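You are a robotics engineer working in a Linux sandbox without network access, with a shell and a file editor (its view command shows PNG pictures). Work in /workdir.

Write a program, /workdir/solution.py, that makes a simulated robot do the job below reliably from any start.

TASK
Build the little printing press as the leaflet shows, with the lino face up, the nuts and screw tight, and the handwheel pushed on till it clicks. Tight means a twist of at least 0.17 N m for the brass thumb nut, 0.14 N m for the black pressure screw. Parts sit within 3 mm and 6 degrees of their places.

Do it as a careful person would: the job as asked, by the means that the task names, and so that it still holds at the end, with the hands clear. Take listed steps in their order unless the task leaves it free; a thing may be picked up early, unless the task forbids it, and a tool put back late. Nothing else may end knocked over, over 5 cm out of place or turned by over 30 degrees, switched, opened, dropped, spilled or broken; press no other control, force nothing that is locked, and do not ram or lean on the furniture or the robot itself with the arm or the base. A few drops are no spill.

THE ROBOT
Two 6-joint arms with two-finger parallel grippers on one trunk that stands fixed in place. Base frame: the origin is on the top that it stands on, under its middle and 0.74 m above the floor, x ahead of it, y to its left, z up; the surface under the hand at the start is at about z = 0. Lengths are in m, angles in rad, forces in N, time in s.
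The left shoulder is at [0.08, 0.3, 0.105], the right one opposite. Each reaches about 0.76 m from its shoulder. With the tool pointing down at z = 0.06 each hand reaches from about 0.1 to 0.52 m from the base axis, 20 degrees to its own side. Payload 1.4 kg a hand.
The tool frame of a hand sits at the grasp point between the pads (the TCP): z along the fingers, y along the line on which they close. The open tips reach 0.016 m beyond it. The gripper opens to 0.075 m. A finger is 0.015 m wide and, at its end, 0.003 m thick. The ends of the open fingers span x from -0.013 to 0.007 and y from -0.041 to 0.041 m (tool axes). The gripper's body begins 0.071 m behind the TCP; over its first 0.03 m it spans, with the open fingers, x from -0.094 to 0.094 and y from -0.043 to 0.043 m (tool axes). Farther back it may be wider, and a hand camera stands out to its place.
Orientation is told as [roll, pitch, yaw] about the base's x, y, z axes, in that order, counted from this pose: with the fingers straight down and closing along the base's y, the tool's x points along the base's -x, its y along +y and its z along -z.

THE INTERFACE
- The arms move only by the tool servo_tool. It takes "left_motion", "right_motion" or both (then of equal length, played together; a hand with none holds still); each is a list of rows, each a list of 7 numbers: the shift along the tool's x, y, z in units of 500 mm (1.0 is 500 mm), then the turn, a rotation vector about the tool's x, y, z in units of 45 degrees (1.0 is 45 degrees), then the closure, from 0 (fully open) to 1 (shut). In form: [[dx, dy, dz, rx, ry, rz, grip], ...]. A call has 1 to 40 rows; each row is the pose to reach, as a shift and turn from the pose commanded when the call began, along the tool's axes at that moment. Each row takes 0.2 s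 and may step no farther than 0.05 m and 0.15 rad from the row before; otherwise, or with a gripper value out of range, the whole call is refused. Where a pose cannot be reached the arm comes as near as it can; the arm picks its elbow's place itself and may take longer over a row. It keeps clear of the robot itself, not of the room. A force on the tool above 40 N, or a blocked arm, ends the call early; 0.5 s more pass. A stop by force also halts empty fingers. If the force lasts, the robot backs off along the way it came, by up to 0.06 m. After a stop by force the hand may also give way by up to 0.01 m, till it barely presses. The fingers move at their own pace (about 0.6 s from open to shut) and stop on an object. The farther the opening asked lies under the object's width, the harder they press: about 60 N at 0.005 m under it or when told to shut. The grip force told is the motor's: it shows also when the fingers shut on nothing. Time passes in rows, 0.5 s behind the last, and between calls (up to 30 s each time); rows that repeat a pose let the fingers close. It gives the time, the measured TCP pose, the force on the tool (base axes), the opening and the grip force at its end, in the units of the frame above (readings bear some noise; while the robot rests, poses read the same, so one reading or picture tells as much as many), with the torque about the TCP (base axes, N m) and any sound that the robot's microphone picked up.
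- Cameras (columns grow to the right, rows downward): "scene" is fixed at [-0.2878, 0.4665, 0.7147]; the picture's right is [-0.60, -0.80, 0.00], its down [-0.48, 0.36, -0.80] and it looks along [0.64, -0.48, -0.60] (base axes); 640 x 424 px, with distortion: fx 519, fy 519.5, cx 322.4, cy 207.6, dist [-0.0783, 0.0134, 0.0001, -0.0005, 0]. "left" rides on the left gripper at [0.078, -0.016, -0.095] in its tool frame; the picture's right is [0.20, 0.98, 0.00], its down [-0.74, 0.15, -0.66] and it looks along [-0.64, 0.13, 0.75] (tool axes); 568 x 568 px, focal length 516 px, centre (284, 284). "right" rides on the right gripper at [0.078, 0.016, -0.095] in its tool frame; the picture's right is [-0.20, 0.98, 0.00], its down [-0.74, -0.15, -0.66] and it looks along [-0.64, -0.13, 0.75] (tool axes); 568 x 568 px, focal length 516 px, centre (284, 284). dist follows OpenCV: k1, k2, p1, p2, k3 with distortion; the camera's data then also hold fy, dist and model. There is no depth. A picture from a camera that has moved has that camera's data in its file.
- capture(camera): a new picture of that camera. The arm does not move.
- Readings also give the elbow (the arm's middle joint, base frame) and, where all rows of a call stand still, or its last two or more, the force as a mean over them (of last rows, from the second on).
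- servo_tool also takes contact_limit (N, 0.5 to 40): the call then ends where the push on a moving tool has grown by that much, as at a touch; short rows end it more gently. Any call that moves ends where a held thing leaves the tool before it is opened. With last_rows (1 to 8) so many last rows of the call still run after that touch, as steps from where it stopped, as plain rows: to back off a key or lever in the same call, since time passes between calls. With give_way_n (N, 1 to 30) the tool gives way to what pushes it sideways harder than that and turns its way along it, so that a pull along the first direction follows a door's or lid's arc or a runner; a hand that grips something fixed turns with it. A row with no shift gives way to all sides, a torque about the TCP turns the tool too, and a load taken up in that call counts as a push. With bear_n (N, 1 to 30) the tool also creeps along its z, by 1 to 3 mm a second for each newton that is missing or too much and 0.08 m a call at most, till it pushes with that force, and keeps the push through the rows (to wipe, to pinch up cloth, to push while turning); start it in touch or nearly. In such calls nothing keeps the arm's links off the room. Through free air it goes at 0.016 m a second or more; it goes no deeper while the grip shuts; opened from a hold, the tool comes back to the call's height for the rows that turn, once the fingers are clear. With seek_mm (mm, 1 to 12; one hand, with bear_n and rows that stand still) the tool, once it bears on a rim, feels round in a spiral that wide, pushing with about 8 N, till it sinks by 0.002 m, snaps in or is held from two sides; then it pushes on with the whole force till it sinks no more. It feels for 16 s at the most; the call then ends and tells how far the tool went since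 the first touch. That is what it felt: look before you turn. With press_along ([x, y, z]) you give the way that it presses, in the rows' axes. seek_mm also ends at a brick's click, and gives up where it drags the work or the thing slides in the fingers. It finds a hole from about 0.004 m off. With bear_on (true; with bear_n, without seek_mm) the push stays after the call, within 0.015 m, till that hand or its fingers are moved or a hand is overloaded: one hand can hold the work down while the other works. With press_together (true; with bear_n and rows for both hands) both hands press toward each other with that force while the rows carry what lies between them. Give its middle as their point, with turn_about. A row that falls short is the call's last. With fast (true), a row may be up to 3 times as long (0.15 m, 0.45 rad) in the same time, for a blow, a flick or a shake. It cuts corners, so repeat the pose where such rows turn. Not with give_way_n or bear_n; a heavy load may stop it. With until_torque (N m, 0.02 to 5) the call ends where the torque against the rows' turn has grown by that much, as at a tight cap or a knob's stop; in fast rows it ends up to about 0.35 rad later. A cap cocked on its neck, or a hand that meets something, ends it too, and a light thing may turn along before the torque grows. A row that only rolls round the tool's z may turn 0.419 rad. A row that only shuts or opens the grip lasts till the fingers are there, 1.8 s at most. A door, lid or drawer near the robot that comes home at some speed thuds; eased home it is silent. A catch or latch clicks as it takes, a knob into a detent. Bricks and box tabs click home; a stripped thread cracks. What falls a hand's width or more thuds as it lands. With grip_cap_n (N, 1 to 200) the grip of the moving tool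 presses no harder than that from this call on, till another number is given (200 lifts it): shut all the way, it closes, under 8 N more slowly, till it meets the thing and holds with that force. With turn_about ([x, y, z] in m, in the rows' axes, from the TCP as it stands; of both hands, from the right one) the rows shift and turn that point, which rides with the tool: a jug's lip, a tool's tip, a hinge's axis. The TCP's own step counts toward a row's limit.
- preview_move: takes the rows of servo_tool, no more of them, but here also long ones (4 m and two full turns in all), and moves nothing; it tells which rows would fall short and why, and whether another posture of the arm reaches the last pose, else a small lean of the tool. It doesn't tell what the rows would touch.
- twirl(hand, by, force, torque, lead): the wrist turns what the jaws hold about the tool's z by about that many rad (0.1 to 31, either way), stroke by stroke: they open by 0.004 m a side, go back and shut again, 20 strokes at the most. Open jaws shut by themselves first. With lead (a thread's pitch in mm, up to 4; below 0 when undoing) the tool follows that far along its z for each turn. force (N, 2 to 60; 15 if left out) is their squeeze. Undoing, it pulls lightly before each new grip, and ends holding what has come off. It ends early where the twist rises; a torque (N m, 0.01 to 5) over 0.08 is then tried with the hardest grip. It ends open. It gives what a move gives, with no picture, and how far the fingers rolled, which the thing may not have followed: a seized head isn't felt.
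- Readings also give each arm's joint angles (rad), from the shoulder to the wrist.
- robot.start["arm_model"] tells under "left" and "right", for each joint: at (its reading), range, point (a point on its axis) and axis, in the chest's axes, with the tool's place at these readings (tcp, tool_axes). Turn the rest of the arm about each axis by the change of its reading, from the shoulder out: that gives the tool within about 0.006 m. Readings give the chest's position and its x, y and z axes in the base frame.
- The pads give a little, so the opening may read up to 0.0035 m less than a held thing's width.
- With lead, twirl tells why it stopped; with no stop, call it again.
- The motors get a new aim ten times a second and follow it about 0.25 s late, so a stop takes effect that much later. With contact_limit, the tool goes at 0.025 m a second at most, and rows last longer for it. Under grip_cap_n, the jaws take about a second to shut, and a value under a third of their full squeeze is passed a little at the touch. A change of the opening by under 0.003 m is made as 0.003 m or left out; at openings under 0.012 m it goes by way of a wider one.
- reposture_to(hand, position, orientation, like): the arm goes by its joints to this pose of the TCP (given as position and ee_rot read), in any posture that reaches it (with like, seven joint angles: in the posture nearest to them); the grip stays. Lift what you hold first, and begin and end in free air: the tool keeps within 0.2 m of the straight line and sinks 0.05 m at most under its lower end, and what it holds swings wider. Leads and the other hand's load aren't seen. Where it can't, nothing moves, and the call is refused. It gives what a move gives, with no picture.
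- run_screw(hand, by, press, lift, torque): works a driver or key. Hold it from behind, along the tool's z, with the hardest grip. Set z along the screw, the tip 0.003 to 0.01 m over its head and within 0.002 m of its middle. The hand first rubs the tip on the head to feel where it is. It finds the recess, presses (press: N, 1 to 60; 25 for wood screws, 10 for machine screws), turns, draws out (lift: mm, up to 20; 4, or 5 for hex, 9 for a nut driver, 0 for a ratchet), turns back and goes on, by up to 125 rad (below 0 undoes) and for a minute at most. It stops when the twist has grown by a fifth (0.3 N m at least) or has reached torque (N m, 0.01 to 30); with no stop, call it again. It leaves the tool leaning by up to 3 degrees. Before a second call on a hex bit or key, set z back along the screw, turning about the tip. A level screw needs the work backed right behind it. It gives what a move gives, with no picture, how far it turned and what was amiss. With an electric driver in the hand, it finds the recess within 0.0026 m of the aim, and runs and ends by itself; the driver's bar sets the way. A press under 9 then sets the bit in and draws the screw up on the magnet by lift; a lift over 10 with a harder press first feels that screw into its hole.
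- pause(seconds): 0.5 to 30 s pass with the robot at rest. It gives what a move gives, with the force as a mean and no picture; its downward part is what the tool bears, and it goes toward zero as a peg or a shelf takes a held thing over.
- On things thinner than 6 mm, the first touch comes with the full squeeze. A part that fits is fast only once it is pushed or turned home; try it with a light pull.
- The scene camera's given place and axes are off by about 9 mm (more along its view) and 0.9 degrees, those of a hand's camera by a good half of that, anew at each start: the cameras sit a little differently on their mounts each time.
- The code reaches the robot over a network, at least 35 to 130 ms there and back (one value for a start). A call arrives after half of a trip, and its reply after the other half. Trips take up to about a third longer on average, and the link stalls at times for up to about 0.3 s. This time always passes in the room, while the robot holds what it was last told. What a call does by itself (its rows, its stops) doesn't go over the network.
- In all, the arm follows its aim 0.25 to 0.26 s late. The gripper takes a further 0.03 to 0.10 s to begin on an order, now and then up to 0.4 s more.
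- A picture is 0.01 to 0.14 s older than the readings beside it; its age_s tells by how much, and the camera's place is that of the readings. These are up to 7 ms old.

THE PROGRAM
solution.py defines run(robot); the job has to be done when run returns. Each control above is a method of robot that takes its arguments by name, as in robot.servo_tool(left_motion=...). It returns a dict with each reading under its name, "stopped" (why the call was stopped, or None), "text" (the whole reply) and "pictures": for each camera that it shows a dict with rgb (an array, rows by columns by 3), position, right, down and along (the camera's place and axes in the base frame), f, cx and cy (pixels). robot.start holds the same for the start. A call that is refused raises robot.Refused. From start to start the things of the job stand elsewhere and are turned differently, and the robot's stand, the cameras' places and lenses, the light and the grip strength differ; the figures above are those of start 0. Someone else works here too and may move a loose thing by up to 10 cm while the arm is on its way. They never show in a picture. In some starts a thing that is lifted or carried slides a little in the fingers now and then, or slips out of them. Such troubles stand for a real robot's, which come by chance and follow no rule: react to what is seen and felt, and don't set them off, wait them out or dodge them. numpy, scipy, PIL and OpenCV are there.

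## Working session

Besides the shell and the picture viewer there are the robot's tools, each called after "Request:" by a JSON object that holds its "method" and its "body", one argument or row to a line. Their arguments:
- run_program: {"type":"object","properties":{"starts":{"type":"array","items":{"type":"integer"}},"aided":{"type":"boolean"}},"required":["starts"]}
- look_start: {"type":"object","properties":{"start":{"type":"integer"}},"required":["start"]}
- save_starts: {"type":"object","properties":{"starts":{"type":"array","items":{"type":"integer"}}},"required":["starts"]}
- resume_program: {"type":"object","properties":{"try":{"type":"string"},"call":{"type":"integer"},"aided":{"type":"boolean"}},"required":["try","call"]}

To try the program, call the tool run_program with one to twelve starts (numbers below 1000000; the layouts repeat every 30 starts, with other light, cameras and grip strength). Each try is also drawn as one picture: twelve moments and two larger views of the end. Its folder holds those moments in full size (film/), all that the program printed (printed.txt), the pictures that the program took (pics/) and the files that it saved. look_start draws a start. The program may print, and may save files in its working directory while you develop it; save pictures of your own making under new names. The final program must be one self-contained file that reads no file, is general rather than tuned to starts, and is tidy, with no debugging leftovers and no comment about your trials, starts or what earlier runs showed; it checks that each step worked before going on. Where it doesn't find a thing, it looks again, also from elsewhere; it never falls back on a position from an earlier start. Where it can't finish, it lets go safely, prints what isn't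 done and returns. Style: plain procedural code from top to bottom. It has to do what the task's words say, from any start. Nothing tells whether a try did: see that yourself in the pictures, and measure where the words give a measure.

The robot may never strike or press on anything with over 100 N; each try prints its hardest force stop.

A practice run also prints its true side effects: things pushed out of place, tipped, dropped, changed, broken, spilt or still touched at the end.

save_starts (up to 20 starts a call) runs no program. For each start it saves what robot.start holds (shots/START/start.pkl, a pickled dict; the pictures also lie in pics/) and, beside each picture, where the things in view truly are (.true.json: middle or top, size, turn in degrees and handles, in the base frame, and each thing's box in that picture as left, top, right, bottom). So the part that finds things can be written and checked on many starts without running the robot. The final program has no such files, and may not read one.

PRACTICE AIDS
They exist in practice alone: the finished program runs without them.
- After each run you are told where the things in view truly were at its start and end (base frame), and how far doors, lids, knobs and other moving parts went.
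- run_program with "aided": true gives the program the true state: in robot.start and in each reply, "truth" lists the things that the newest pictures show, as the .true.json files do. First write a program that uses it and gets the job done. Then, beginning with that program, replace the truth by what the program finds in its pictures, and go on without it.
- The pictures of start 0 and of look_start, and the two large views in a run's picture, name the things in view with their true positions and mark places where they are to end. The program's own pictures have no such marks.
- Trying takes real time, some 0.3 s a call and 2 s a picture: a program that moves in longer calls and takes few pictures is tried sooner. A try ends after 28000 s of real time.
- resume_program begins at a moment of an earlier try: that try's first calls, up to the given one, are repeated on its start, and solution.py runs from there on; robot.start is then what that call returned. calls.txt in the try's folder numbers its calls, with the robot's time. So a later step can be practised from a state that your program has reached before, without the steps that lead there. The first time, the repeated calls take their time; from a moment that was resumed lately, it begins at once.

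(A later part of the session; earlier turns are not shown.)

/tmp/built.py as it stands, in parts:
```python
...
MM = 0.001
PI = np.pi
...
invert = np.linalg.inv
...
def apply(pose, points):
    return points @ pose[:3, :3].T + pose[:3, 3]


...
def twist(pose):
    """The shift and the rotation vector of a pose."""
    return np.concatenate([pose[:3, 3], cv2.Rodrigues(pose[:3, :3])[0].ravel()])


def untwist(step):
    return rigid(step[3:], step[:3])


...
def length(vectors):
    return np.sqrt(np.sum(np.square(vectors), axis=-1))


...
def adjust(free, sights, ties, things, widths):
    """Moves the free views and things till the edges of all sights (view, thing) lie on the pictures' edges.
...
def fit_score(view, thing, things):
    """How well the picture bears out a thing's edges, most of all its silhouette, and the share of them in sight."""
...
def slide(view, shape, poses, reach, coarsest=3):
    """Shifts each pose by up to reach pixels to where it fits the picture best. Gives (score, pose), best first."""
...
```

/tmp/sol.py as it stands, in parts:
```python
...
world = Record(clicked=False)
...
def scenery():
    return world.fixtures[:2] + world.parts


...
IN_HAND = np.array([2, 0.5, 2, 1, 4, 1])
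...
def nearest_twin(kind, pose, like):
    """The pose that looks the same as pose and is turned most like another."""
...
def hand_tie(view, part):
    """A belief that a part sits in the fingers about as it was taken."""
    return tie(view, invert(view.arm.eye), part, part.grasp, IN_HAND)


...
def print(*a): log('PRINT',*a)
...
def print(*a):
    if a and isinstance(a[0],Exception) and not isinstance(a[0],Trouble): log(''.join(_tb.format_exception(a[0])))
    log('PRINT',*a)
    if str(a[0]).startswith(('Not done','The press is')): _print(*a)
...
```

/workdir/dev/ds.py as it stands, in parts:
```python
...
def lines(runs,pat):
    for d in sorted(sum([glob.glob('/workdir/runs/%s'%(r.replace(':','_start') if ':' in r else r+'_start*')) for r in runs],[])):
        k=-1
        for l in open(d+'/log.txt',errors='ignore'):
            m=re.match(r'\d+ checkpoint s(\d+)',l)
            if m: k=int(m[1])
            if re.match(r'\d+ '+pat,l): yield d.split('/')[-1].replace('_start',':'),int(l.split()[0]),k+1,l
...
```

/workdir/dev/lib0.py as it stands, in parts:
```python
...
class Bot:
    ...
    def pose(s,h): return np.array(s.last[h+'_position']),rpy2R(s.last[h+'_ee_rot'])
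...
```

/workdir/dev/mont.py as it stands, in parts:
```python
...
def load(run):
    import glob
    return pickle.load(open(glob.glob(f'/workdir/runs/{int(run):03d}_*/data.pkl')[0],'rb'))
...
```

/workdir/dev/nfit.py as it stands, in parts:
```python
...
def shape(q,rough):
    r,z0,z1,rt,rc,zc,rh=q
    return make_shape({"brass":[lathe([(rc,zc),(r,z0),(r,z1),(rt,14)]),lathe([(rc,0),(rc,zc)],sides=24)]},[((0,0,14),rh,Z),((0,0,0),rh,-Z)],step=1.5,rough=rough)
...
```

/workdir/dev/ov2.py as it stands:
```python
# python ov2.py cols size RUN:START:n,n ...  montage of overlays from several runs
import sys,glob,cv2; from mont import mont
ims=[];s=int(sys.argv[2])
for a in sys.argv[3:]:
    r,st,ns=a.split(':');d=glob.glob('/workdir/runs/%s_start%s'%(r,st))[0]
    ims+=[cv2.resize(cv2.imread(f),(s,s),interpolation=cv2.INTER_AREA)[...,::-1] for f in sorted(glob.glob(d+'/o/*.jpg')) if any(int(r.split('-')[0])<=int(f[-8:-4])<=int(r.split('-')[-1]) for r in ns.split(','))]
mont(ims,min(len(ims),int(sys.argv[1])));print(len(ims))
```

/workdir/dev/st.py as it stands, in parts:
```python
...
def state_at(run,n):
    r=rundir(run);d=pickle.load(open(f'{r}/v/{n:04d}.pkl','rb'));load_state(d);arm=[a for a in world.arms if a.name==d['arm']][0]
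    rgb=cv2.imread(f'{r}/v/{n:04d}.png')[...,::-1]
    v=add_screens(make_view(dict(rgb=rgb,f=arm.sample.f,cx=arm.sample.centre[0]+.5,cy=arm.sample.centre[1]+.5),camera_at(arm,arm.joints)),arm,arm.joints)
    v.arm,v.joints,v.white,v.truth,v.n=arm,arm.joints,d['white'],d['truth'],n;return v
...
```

View /workdir/pics/a.png

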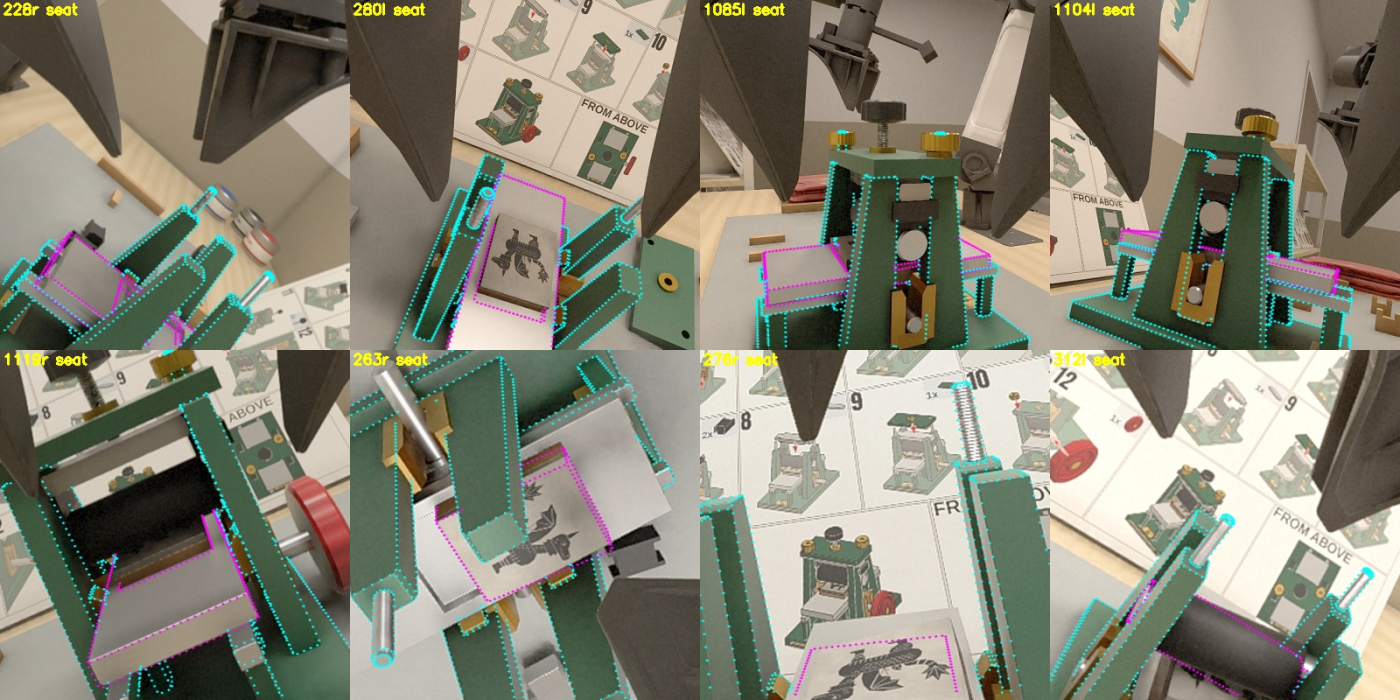

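```bash
cd /workdir/dev; export OMP_NUM_THREADS=1 OPENBLAS_NUM_THREADS=1; W=150 ./lg 032:100 224 260 "examine|refit|held|glide|press|fingers" | head -30; python - <<'E'
import pickle,numpy as np
C=pickle.load(open('/workdir/runs/032_start100/calls.pkl','rb'))
for n in range(228,262):
    for t in C[n-1][2].get('truth') or []:
        if 'lino' in t['name'] and C[n-1][0]=='capture': print(n,C[n-1][1],t['centre'],t['yaw'],t['tilt'])
E
python ov2.py 4 350 032:100:232-256
```

```text
226 examine lino 1.47 0.98/1.00/0.97 [-166.9 153.9 -0.3 0.5 1.6 122.1]
229 refit True 0.96/1.00/0.96 [-167.3 155.5 1.7 0.1 -0.2 122.7]
230 glide [-0.2 -0.1 0]
231 refit True 0.81/1.00/0.96 [-166.8 154.9 1.4 0.1 0.2 122.5]
232 press [0.1 0.8 -0.9] F [0.3 2.6 -0.9]
233 fingers 0 -> 43.1
235 held 0.93 [26.8 -0.2 16 166.1 2 -68.6]
237 glide [-1 0.2 -1.8]
240 glide [-0.5 -1 -1.6]
243 glide [-0.1 0.6 1]
246 glide [0.1 0.6 2.1]
249 glide [0.8 -0.1 -2.1]
254 glide [-0.5 1 -3.5]
257 glide [-0.6 -1 4.5]
258 press [-3.2 0.4 -2.3] F [-0.9 3.3 0.2]
259 press [1 -0.9 1.7] F [0.1 3.1 -1.1]
229 {'camera': 'left'} [0.165, 0.023, 0.013] 32.0 0
231 {'camera': 'left'} [0.165, 0.023, 0.013] 32.0 0
235 {'camera': 'left'} [0.165, 0.025, 0.055] 32.0 1
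239 {'camera': 'left'} [0.313, -0.131, 0.141] 90.0 8
242 {'camera': 'left'} [0.317, -0.13, 0.149] 89.0 0
245 {'camera': 'left'} [0.315, -0.129, 0.151] 90.0 0
248 {'camera': 'left'} [0.317, -0.129, 0.152] 90.0 0
252 {'camera': 'right'} [0.317, -0.13, 0.081] 90.0 0
253 {'camera': 'left'} [0.317, -0.13, 0.081] 90.0 0
255 {'camera': 'right'} [0.308, -0.13, 0.078] 88.0 3
256 {'camera': 'left'} [0.308, -0.13, 0.078] 88.0 3
9
```

View /workdir/pics/a.png

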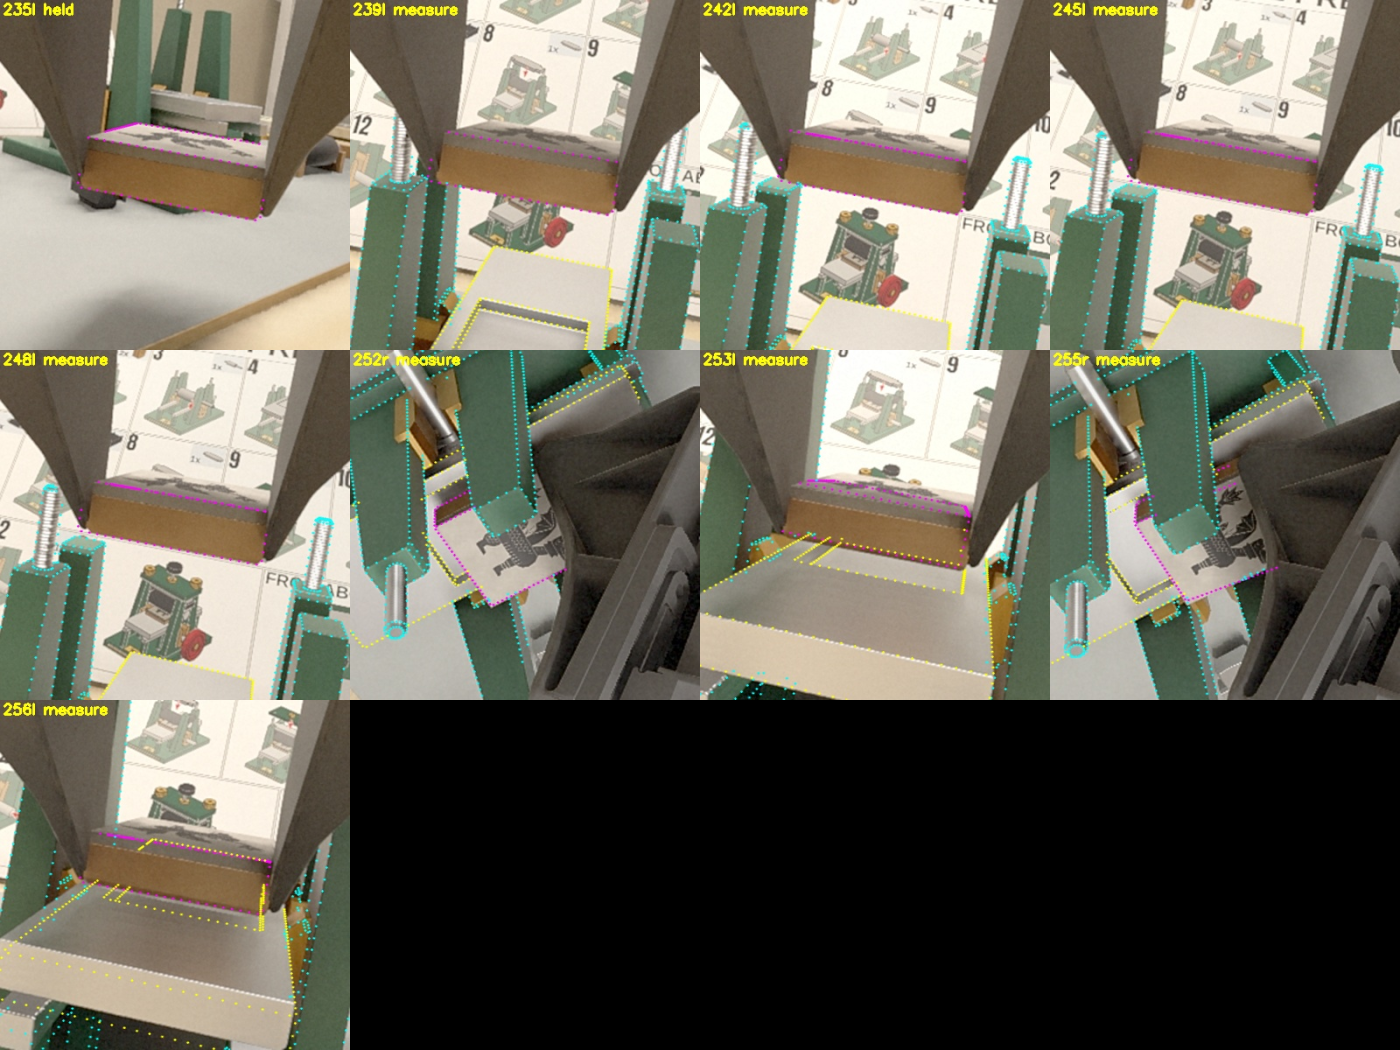

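```bash
cd /workdir/dev; export OMP_NUM_THREADS=1 OPENBLAS_NUM_THREADS=1; cat > fh.py <<'E'
# all candidates of fit_held on saved own views
from ds import *
def cands(view):
    part,fits=view.arm.held,[];tool=view.pose@invert(view.arm.eye);known=tool@invert(part.grasp)
    strays=world.chance.normal(size=(40,6))*IN_HAND*np.repeat([MM,PI/180],3);poses=np.array([tool@untwist(s)@invert(part.grasp) for s in strays])
    for part.pose in [known]+[p for _,p in slide(view,part.shape,poses,4,1)[:3]]:
        adjust([part],[(view,part)],[hand_tie(view,part)],scenery(),np.geomspace(5,1,8))
        sc=fit_score(view,part,scenery())[0];part.pose=nearest_twin(part.kind,part.pose,known)
        fits.append((sc,length(apply(part.pose,part.shape.cloud)-apply(known,part.shape.cloud)).max()*1000,np.degrees(length(twist(invert(known)@part.pose)[3:]))))
        if sc>0.85: break
    return fits
N=0
for run,n,k,l in lines(sys.argv[1].split(','),'(measure|held)'):
    try: v=state_at(run,n)
    except Exception: continue
    if not v.arm.held: continue
    N+=1;f=cands(v);best=max(f);new=max(f,key=lambda c:c[0]-0.03*c[1])
    if best[1]>3 or best is not new: print(run,n,l.split()[1],v.arm.held.kind.name,' '.join('%.2f/%.1f/%.0f%s%s'%(*c,'o'*(c is best),'n'*(c is new)) for c in f),flush=True)
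print(N)
E
timeout 560 python fh.py 032 > /tmp/fh.txt; wc -l /tmp/fh.txt; grep -v " held " /tmp/fh.txt | head -60
```

```text
34 /tmp/fh.txt
032:100 256 measure lino 0.66/2.4/1 0.64/1.9/1 0.70/3.2/3o 0.68/1.9/1n
032:101 336 measure block 0.76/0.6/1n 0.73/0.6/1 0.76/0.6/1o 0.74/0.6/1
032:102 270 measure lino 0.85/0.4/0n 0.85/2.4/2o 0.81/0.8/1 0.85/3.3/2
032:102 428 measure yoke 0.82/0.3/0n 0.79/1.7/1 0.78/0.4/0 0.82/1.6/1o
032:103 105 measure bearing 0.84/0.3/0n 0.85/0.9/1o
032:103 216 measure bed 0.92/3.6/0on
032:103 246 measure lino 0.67/0.8/1 0.81/4.2/2on 0.74/4.0/3 0.75/5.2/3
032:103 261 measure lino 0.95/3.0/0on
032:103 269 measure lino 0.70/2.6/2 0.71/3.9/4 0.94/8.6/7on
032:103 272 measure lino 0.79/1.4/0n 0.70/3.0/2 0.72/2.9/2 0.94/8.3/5o
032:103 277 measure lino 0.78/0.5/0n 0.77/4.5/2 0.79/4.5/2o 0.78/4.5/2
032:103 360 measure block 0.84/0.4/0o 0.82/0.3/0 0.82/0.4/0 0.84/0.3/0n
032:104 247 measure lino 0.89/7.4/4on
032:104 345 measure block 0.82/0.2/0o 0.82/0.1/0n 0.80/0.2/0 0.81/0.2/0
032:110 459 measure yoke 0.74/0.2/0n 0.74/0.8/1 0.75/0.9/1o 0.73/0.9/1
032:110 1009 measure screw 0.64/4.0/5n 0.64/4.0/5 0.64/4.0/5o 0.64/4.0/5
032:110 1012 measure screw 0.78/0.4/0o 0.77/0.4/0 0.78/0.4/0n 0.77/0.4/0
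032:110 1026 measure screw 0.65/1.5/2o 0.64/1.6/2 0.65/1.5/2 0.65/1.5/2n
032:114 366 measure block 0.77/0.2/0n 0.80/3.1/6o 0.76/0.2/0 0.76/0.2/0
032:116 85 measure bearing 0.75/2.3/4 0.87/4.2/2on
032:116 262 measure lino 0.85/0.5/0n 0.75/4.8/5 0.86/3.9/2o
032:116 267 measure lino 0.59/2.4/2 0.56/2.4/2 0.79/8.4/9on 0.56/2.4/2
032:116 433 measure block 0.84/0.3/0n 0.84/0.4/0 0.84/0.4/0o 0.84/0.3/0
032:117 869 measure screw 0.83/1.0/1n 0.83/1.0/1 0.83/1.0/1 0.83/1.0/1o
032:118 366 measure block 0.83/0.1/0 0.83/0.1/0 0.83/0.1/0o 0.83/0.1/0n
032:119 315 measure rubber roller 0.73/4.0/1 0.88/3.8/2on
032:119 386 measure block 0.84/0.4/0 0.84/0.4/0n 0.84/0.4/0 0.84/0.4/0o
611
```

```bash
cd /workdir; wc -l src/*.py; cat src/f_looking.py
```

```text
   223 src/a_geometry.py
   190 src/b_shapes.py
   162 src/c_vision.py
   142 src/c_with_search.py
   150 src/d_arms.py
   232 src/e_motion.py
   225 src/f_looking.py
   208 src/g_finding.py
   209 src/h_planning.py
   401 src/i_handling.py
    71 src/j_screwing.py
    48 src/j_wheel.py
    65 src/k_job.py
    41 src/z_run.py
  2367 total

# ---------------------------------------------------------------- looking with the hand cameras

ORIGIN = Record(pose=HERE)
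BOARD_TOP = 0.006
ERROR_SPREAD = np.array([0.04] * 6 + [0.06] * 6 + [0.003, 0.003, 0.006] + [0.008] * 3)


def make_thing(shape, pose, kind=None):
    return Record(shape=shape, pose=pose, kind=kind, swell=-MM, state="loose" if kind and kind.grips else "fixed")


def middle_of(thing):
    return apply(thing.pose, thing.shape.centre)


def scenery():
    return world.fixtures[:2] + world.parts


def anchor(thing, spread, pose=None):
    """A belief that a thing's middle is about where it is now, or at this pose. spread is in the base's axes."""
    pose = thing.pose if pose is None else pose
    place = moved(apply(pose, thing.shape.centre))
    return tie(ORIGIN, place, thing, invert(pose) @ place, spread)


def add_screens(view, arm, joints):
    """Tells a view where the robot is in its way."""
    partner = other(arm)
    view.screens = [(fingers_shape(round(arm.opening / MM)), invert(arm.eye), 0.7 * MM),
                    (hand_of(partner), invert(view.pose) @ tool_at(partner, partner.joints), 2 * MM)]
    middles = np.vstack([balls(each, at)[:len(ARM_BALLS)] for each, at in ((arm, joints), (partner, partner.joints))])
    view.balls = np.vstack([np.c_[middles, np.tile(RADII[:len(ARM_BALLS)], 2)], POLE])
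    return view


def foreseen(arm, joints):
    """The view, without its picture, that an arm would have in a posture."""
    view = Record(pose=camera_at(arm, joints), f=arm.sample.f, size=arm.sample.size, centre=arm.sample.centre)
    return add_screens(view, arm, joints)


def snap(arm):
    """Takes a picture. Its white is the colour of the grey board."""
    shot = world.robot.capture(camera=arm.name)["pictures"][arm.name]
    view = add_screens(make_view(shot, camera_at(arm, arm.joints)), arm, arm.joints)
    view.arm, view.joints = arm, arm.joints
    if world.fixtures:
        board = world.fixtures[1]
        points = box(np.arange(-160, 125, 10), np.arange(-370, 375, 10), [1.5]) * MM
        points = points[in_sight(view, board, points, screens_of(view, scenery()))]
        if len(points) > 25:
            arm.white = np.median(look_up(view.rgb, project(view, apply(invert(view.pose) @ board.pose, points))), axis=(0, 1))
    view.white = view.white if arm.white is None else arm.white
    return view


def viewpoints(arm, targets, near, far, count=8000):
    """Random postures, none of them reaching backward, whose camera has a target above the fingers. Gives joints, camera poses and costs."""
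    ways = unit(world.chance.normal(size=(count, 3)))
    ways[:, 2] = -np.abs(ways[:, 2])
    right = unit(np.cross(ways, world.chance.normal(size=(count, 3))))
    cameras = np.tile(HERE, (count, 1, 1))
    cameras[:, :3] = np.stack([right, np.cross(ways, right), ways, targets - ways * world.chance.uniform(near, far, (count, 1))], 2)
    cameras = cameras[(cameras[:, 2, 3] > 0.04) & (ways[:, 2] < -0.1)] @ rigid(-0.24 * X)
    joints = joints_for(arm, cameras @ invert(arm.eye))
    costs = np.where(np.abs(joints[:, 0]) < 1.45, strain(arm, joints, 0.06) + 0.15 * length(joints - arm.joints), np.inf)
    return tuple(values[np.isfinite(costs)] for values in (joints, cameras, costs))


def go_to_best(arm, joints, costs, judge):
    """Goes to the cheapest posture that has room, with what judge adds to its cost. Tells whether there is one."""
    ranked = []
    for k in np.argsort(costs)[:min(400, np.isfinite(costs).sum())]:
        room, lowest = clearance(arm, joints[k:k + 1])
        if room[0] > 1.2 * world.margin and lowest[0] > 0.03 + world.margin:
            ranked.append((costs[k] + judge(joints[k]), k))
            if len(ranked) == 30:
                break
    return any(manages(travel, arm, joints[k]) for _, k in sorted(ranked)[:4])


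def share_in_sight(view, thing):
    whole = outline(thing.shape, apply(invert(thing.pose), view.pose[:3, 3]))[::3, :3]
    return in_sight(view, thing, whole, screens_of(view, scenery())).mean()


def look_at(arm, thing, near, far, dislike):
    """A picture of a thing, if there is a place to take it from. dislike rates postures by their joints and the ways to the camera."""
    for count, beyond in ((8000, 0), (40000, 0.08)):
        joints, cameras, costs = viewpoints(arm, middle_of(thing), near, far + beyond, count)
        ways = cameras[:, :3, 3] - middle_of(thing)
        costs += dislike(joints, unit(ways)) + 5 * length(ways)
        if go_to_best(arm, joints, costs, lambda posture: 5 * (1 - share_in_sight(foreseen(arm, posture), thing))):
            return snap(arm)
    return None


def shaken(shape, poses, count, spread):
    """Each pose, and count more that stray from it by about spread."""
    strays = world.chance.normal(size=(count, 6)) * spread * np.repeat([MM, PI / 180], 3)
    return np.array([moved(stray[:3]) @ turned_about(apply(pose, shape.centre), stray[3:]) @ pose
                     for pose in poses for stray in np.vstack([np.zeros(6), strays])])


def best_fit(view, thing, poses, spread, reach=22):
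    """Leaves a thing at the pose near these that fits a picture best. Gives its score and its share in sight."""
    fits = []
    starts = slide(view, thing.shape, shaken(thing.shape, poses, 12, np.minimum(spread, 5) * 0.7), reach, 1)
    for thing.pose in [pose for _, pose in starts[:3]] + [poses[0]]:
        belief = anchor(thing, spread)
        widest = np.clip(thing.shape.radius / length(middle_of(thing) - view.pose[:3, 3]) * 15, 2.5, 6)
        for _ in range(4):
            before = thing.pose
            adjust([thing], [(view, thing)], [belief], scenery(), np.geomspace(widest, 1, 8))
            if length(apply(thing.pose, thing.shape.corners) - apply(before, thing.shape.corners)).max() < 2 * MM:
                break
        score, share = fit_score(view, thing, scenery())
        fits.append((score + 0.3 * tint_score(view, thing, scenery()), score, share, thing.pose))
        if fits[-1][0] > 1.17:
            break
    _, score, share, thing.pose = max(fits, key=lambda fit: fit[0])
    return score, share


# ---------------------------------------------------------------- calibration

def find_fingers(arm, views):
    """Finds where the camera sits on the hand, from the outline of the open fingers."""
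    shape = fingers_shape(round(FULL_OPENING / MM))
    keep = (shape.edges[:, 2] > -0.038) & (np.abs(shape.edges[:, 5]) + (shape.edges[:, 2] > 0.0155) > 0.3)
    fingers = make_thing(with_edges(shape, keep), invert(arm.lens))
    belief = tie(ORIGIN, fingers.pose @ arm.lens, fingers, arm.lens, (4, 4, 6, 0.35, 0.35, 0.35))
    views = [Record(**{**vars(view), "pose": HERE, "screens": [], "balls": POLE[:0]}) for view in views]
    points, _, normals = edge_pixels(views[0], fingers.pose, seen_edges(views[0], fingers, []))
    shifts = box(np.arange(-12, 12.1, 0.75), np.arange(-12, 12.1, 0.75), np.arange(-15, 15.1, 1.5)) * MM
    pixels, scores = project(views[0], points + shifts[:, None]), 0
    for view in views[:3]:
        slopes = np.dstack(np.gradient(cv2.GaussianBlur(view.image.mean(2), (0, 0), 1.7))[::-1])
        scores += np.abs(np.sum(look_up(slopes, pixels) * normals, axis=2)).clip(0, 3).mean(1)
    fingers.pose = moved(shifts[scores.argmax()]) @ fingers.pose
    adjust([fingers], [(view, fingers) for view in views], [belief], [], (4, 3, 2, 2, 1.5, 1, 1, 1))
    arm.eye = invert(fingers.pose)


def fit_arms():
    """Fits both arms' errors to all sightings of the frame, and the frame's place, too, till parts are placed by it."""
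    def misses(values):
        frame = world.frame.pose @ untwist(values[36:])
        rows = [values[:36] / np.tile(ERROR_SPREAD, 2), frame[2, :2] / 0.002, [(frame[2, 3] - BOARD_TOP) / 0.002]]
        rows.append(values[36:] * 1e5 * bool(world.parts))
        for arm, errors in zip(world.arms, (values[:18], values[18:36])):
            if arm.sightings:
                joints, frames, weights = map(np.array, zip(*arm.sightings))
                off = frames @ invert(frame) @ modelled_camera(arm, joints, errors)
                off = np.c_[off[:, :3, 3], (off[:, (2, 0, 1), (1, 2, 0)] - off[:, (1, 2, 0), (2, 0, 1)]) / 2]
                rows.append(np.einsum("nij,nj->ni", weights, off).ravel())
        return np.concatenate(rows)

    start = np.concatenate([arm.errors for arm in world.arms] + [np.zeros(6)])
    values = least_squares(misses, start, loss="soft_l1", f_scale=2, x_scale=0.01, max_nfev=15).x
    world.arms[0].errors, world.arms[1].errors = values[:18], values[18:36]
    for thing in world.fixtures:
        thing.pose = thing.pose @ untwist(values[36:])


def note_sighting(view):
    """Uses a view that stands rightly to the frame to calibrate the arm."""
    loose = tie(ORIGIN, view.pose, view, HERE, (20, 20, 20, 5, 5, 5))
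    pose, covariance = view.pose, adjust([view], [(view, world.frame)], [loose], scenery(), (1,))
    covariance, view.pose = 9 * covariance + np.diag([MM] * 3 + [0.004] * 3) ** 2, pose
    view.arm.sightings.append((view.joints, invert(view.pose) @ world.frame.pose, invert(np.linalg.cholesky(covariance))))
    fit_arms()


def sight_frame(view):
    """Finds the frame near its known place in a picture, and calibrates with it."""
    frame, known = world.frame, world.frame.pose
    poses = shaken(frame.shape, [known], 40, np.repeat([10, 4], 3) / np.sqrt(1 + len(view.arm.sightings)))
    score, share = best_fit(view, frame, [pose for _, pose in slide(view, frame.shape, poses, 80)[:4]], (30, 30, 30, 6, 6, 6))
    found, frame.pose = frame.pose, known
    if score > 0.73 and share > 0.4:
        view.pose = known @ invert(found) @ view.pose
        note_sighting(view)


def find_frame():
    """Looks over the table between the arms till the frame shows."""
    kind = make_kind("frame", frame_shape(), "green", [Z], [])
    for attempt in range(10):
        arm = world.arms[attempt % 2]
        park(other(arm))
        target = np.array([0.35, 0, 0.05]) + world.chance.normal(0, (0.03, 0.1, 0)) * (attempt > 1)
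        joints, cameras, costs = viewpoints(arm, target, 0.36, 0.44)
        costs += 10 * length(cameras[:, :3, 3] - (0.2, 0.2 * arm.side, 0.36))
        go_to_best(arm, joints, costs, lambda posture: 0)
        view = snap(arm)
        found = search(view, kind, BOARD_TOP, lambda place: length(place - target) < 0.35)
        world.frame = make_thing(kind.shape, HERE, kind)
        if found and best_fit(view, world.frame, [pose for _, pose in found[:8]], (30, 30, 30, 8, 8, 8))[0] > 0.73:
            pose = world.frame.pose if world.frame.pose[0, 0] > 0 else world.frame.pose @ rigid(PI * Z)
            world.fixtures = [world.frame, make_thing(board_shape(), pose), make_thing(surroundings_shape(), pose)]
            world.frame.pose = pose
            return note_sighting(view)
    raise Trouble("the press frame was not found")


def calibrate(arm):
    """Looks at the frame from postures that differ as much as they can."""
    park(other(arm))
    views = [arm.sample]

    def sameness(joints, ways):
        earlier = np.array([sighting[0] for sighting in arm.sightings] + [arm.joints])
        return 2 * np.exp(-length(joints[:, None] - earlier).min(1)) + 10 * np.maximum(0.4 - ways[:, 2], 0)

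    for _ in range(20):
        view = look_at(arm, world.frame, 0.33 if len(arm.sightings) < 3 else 0.25, 0.4, sameness)
        if view:
            views.append(view)
            sight_frame(view)
        if len(arm.sightings) >= 7:
            return find_fingers(arm, views)
    raise Trouble("the %s camera does not make out the frame" % arm.name)
```

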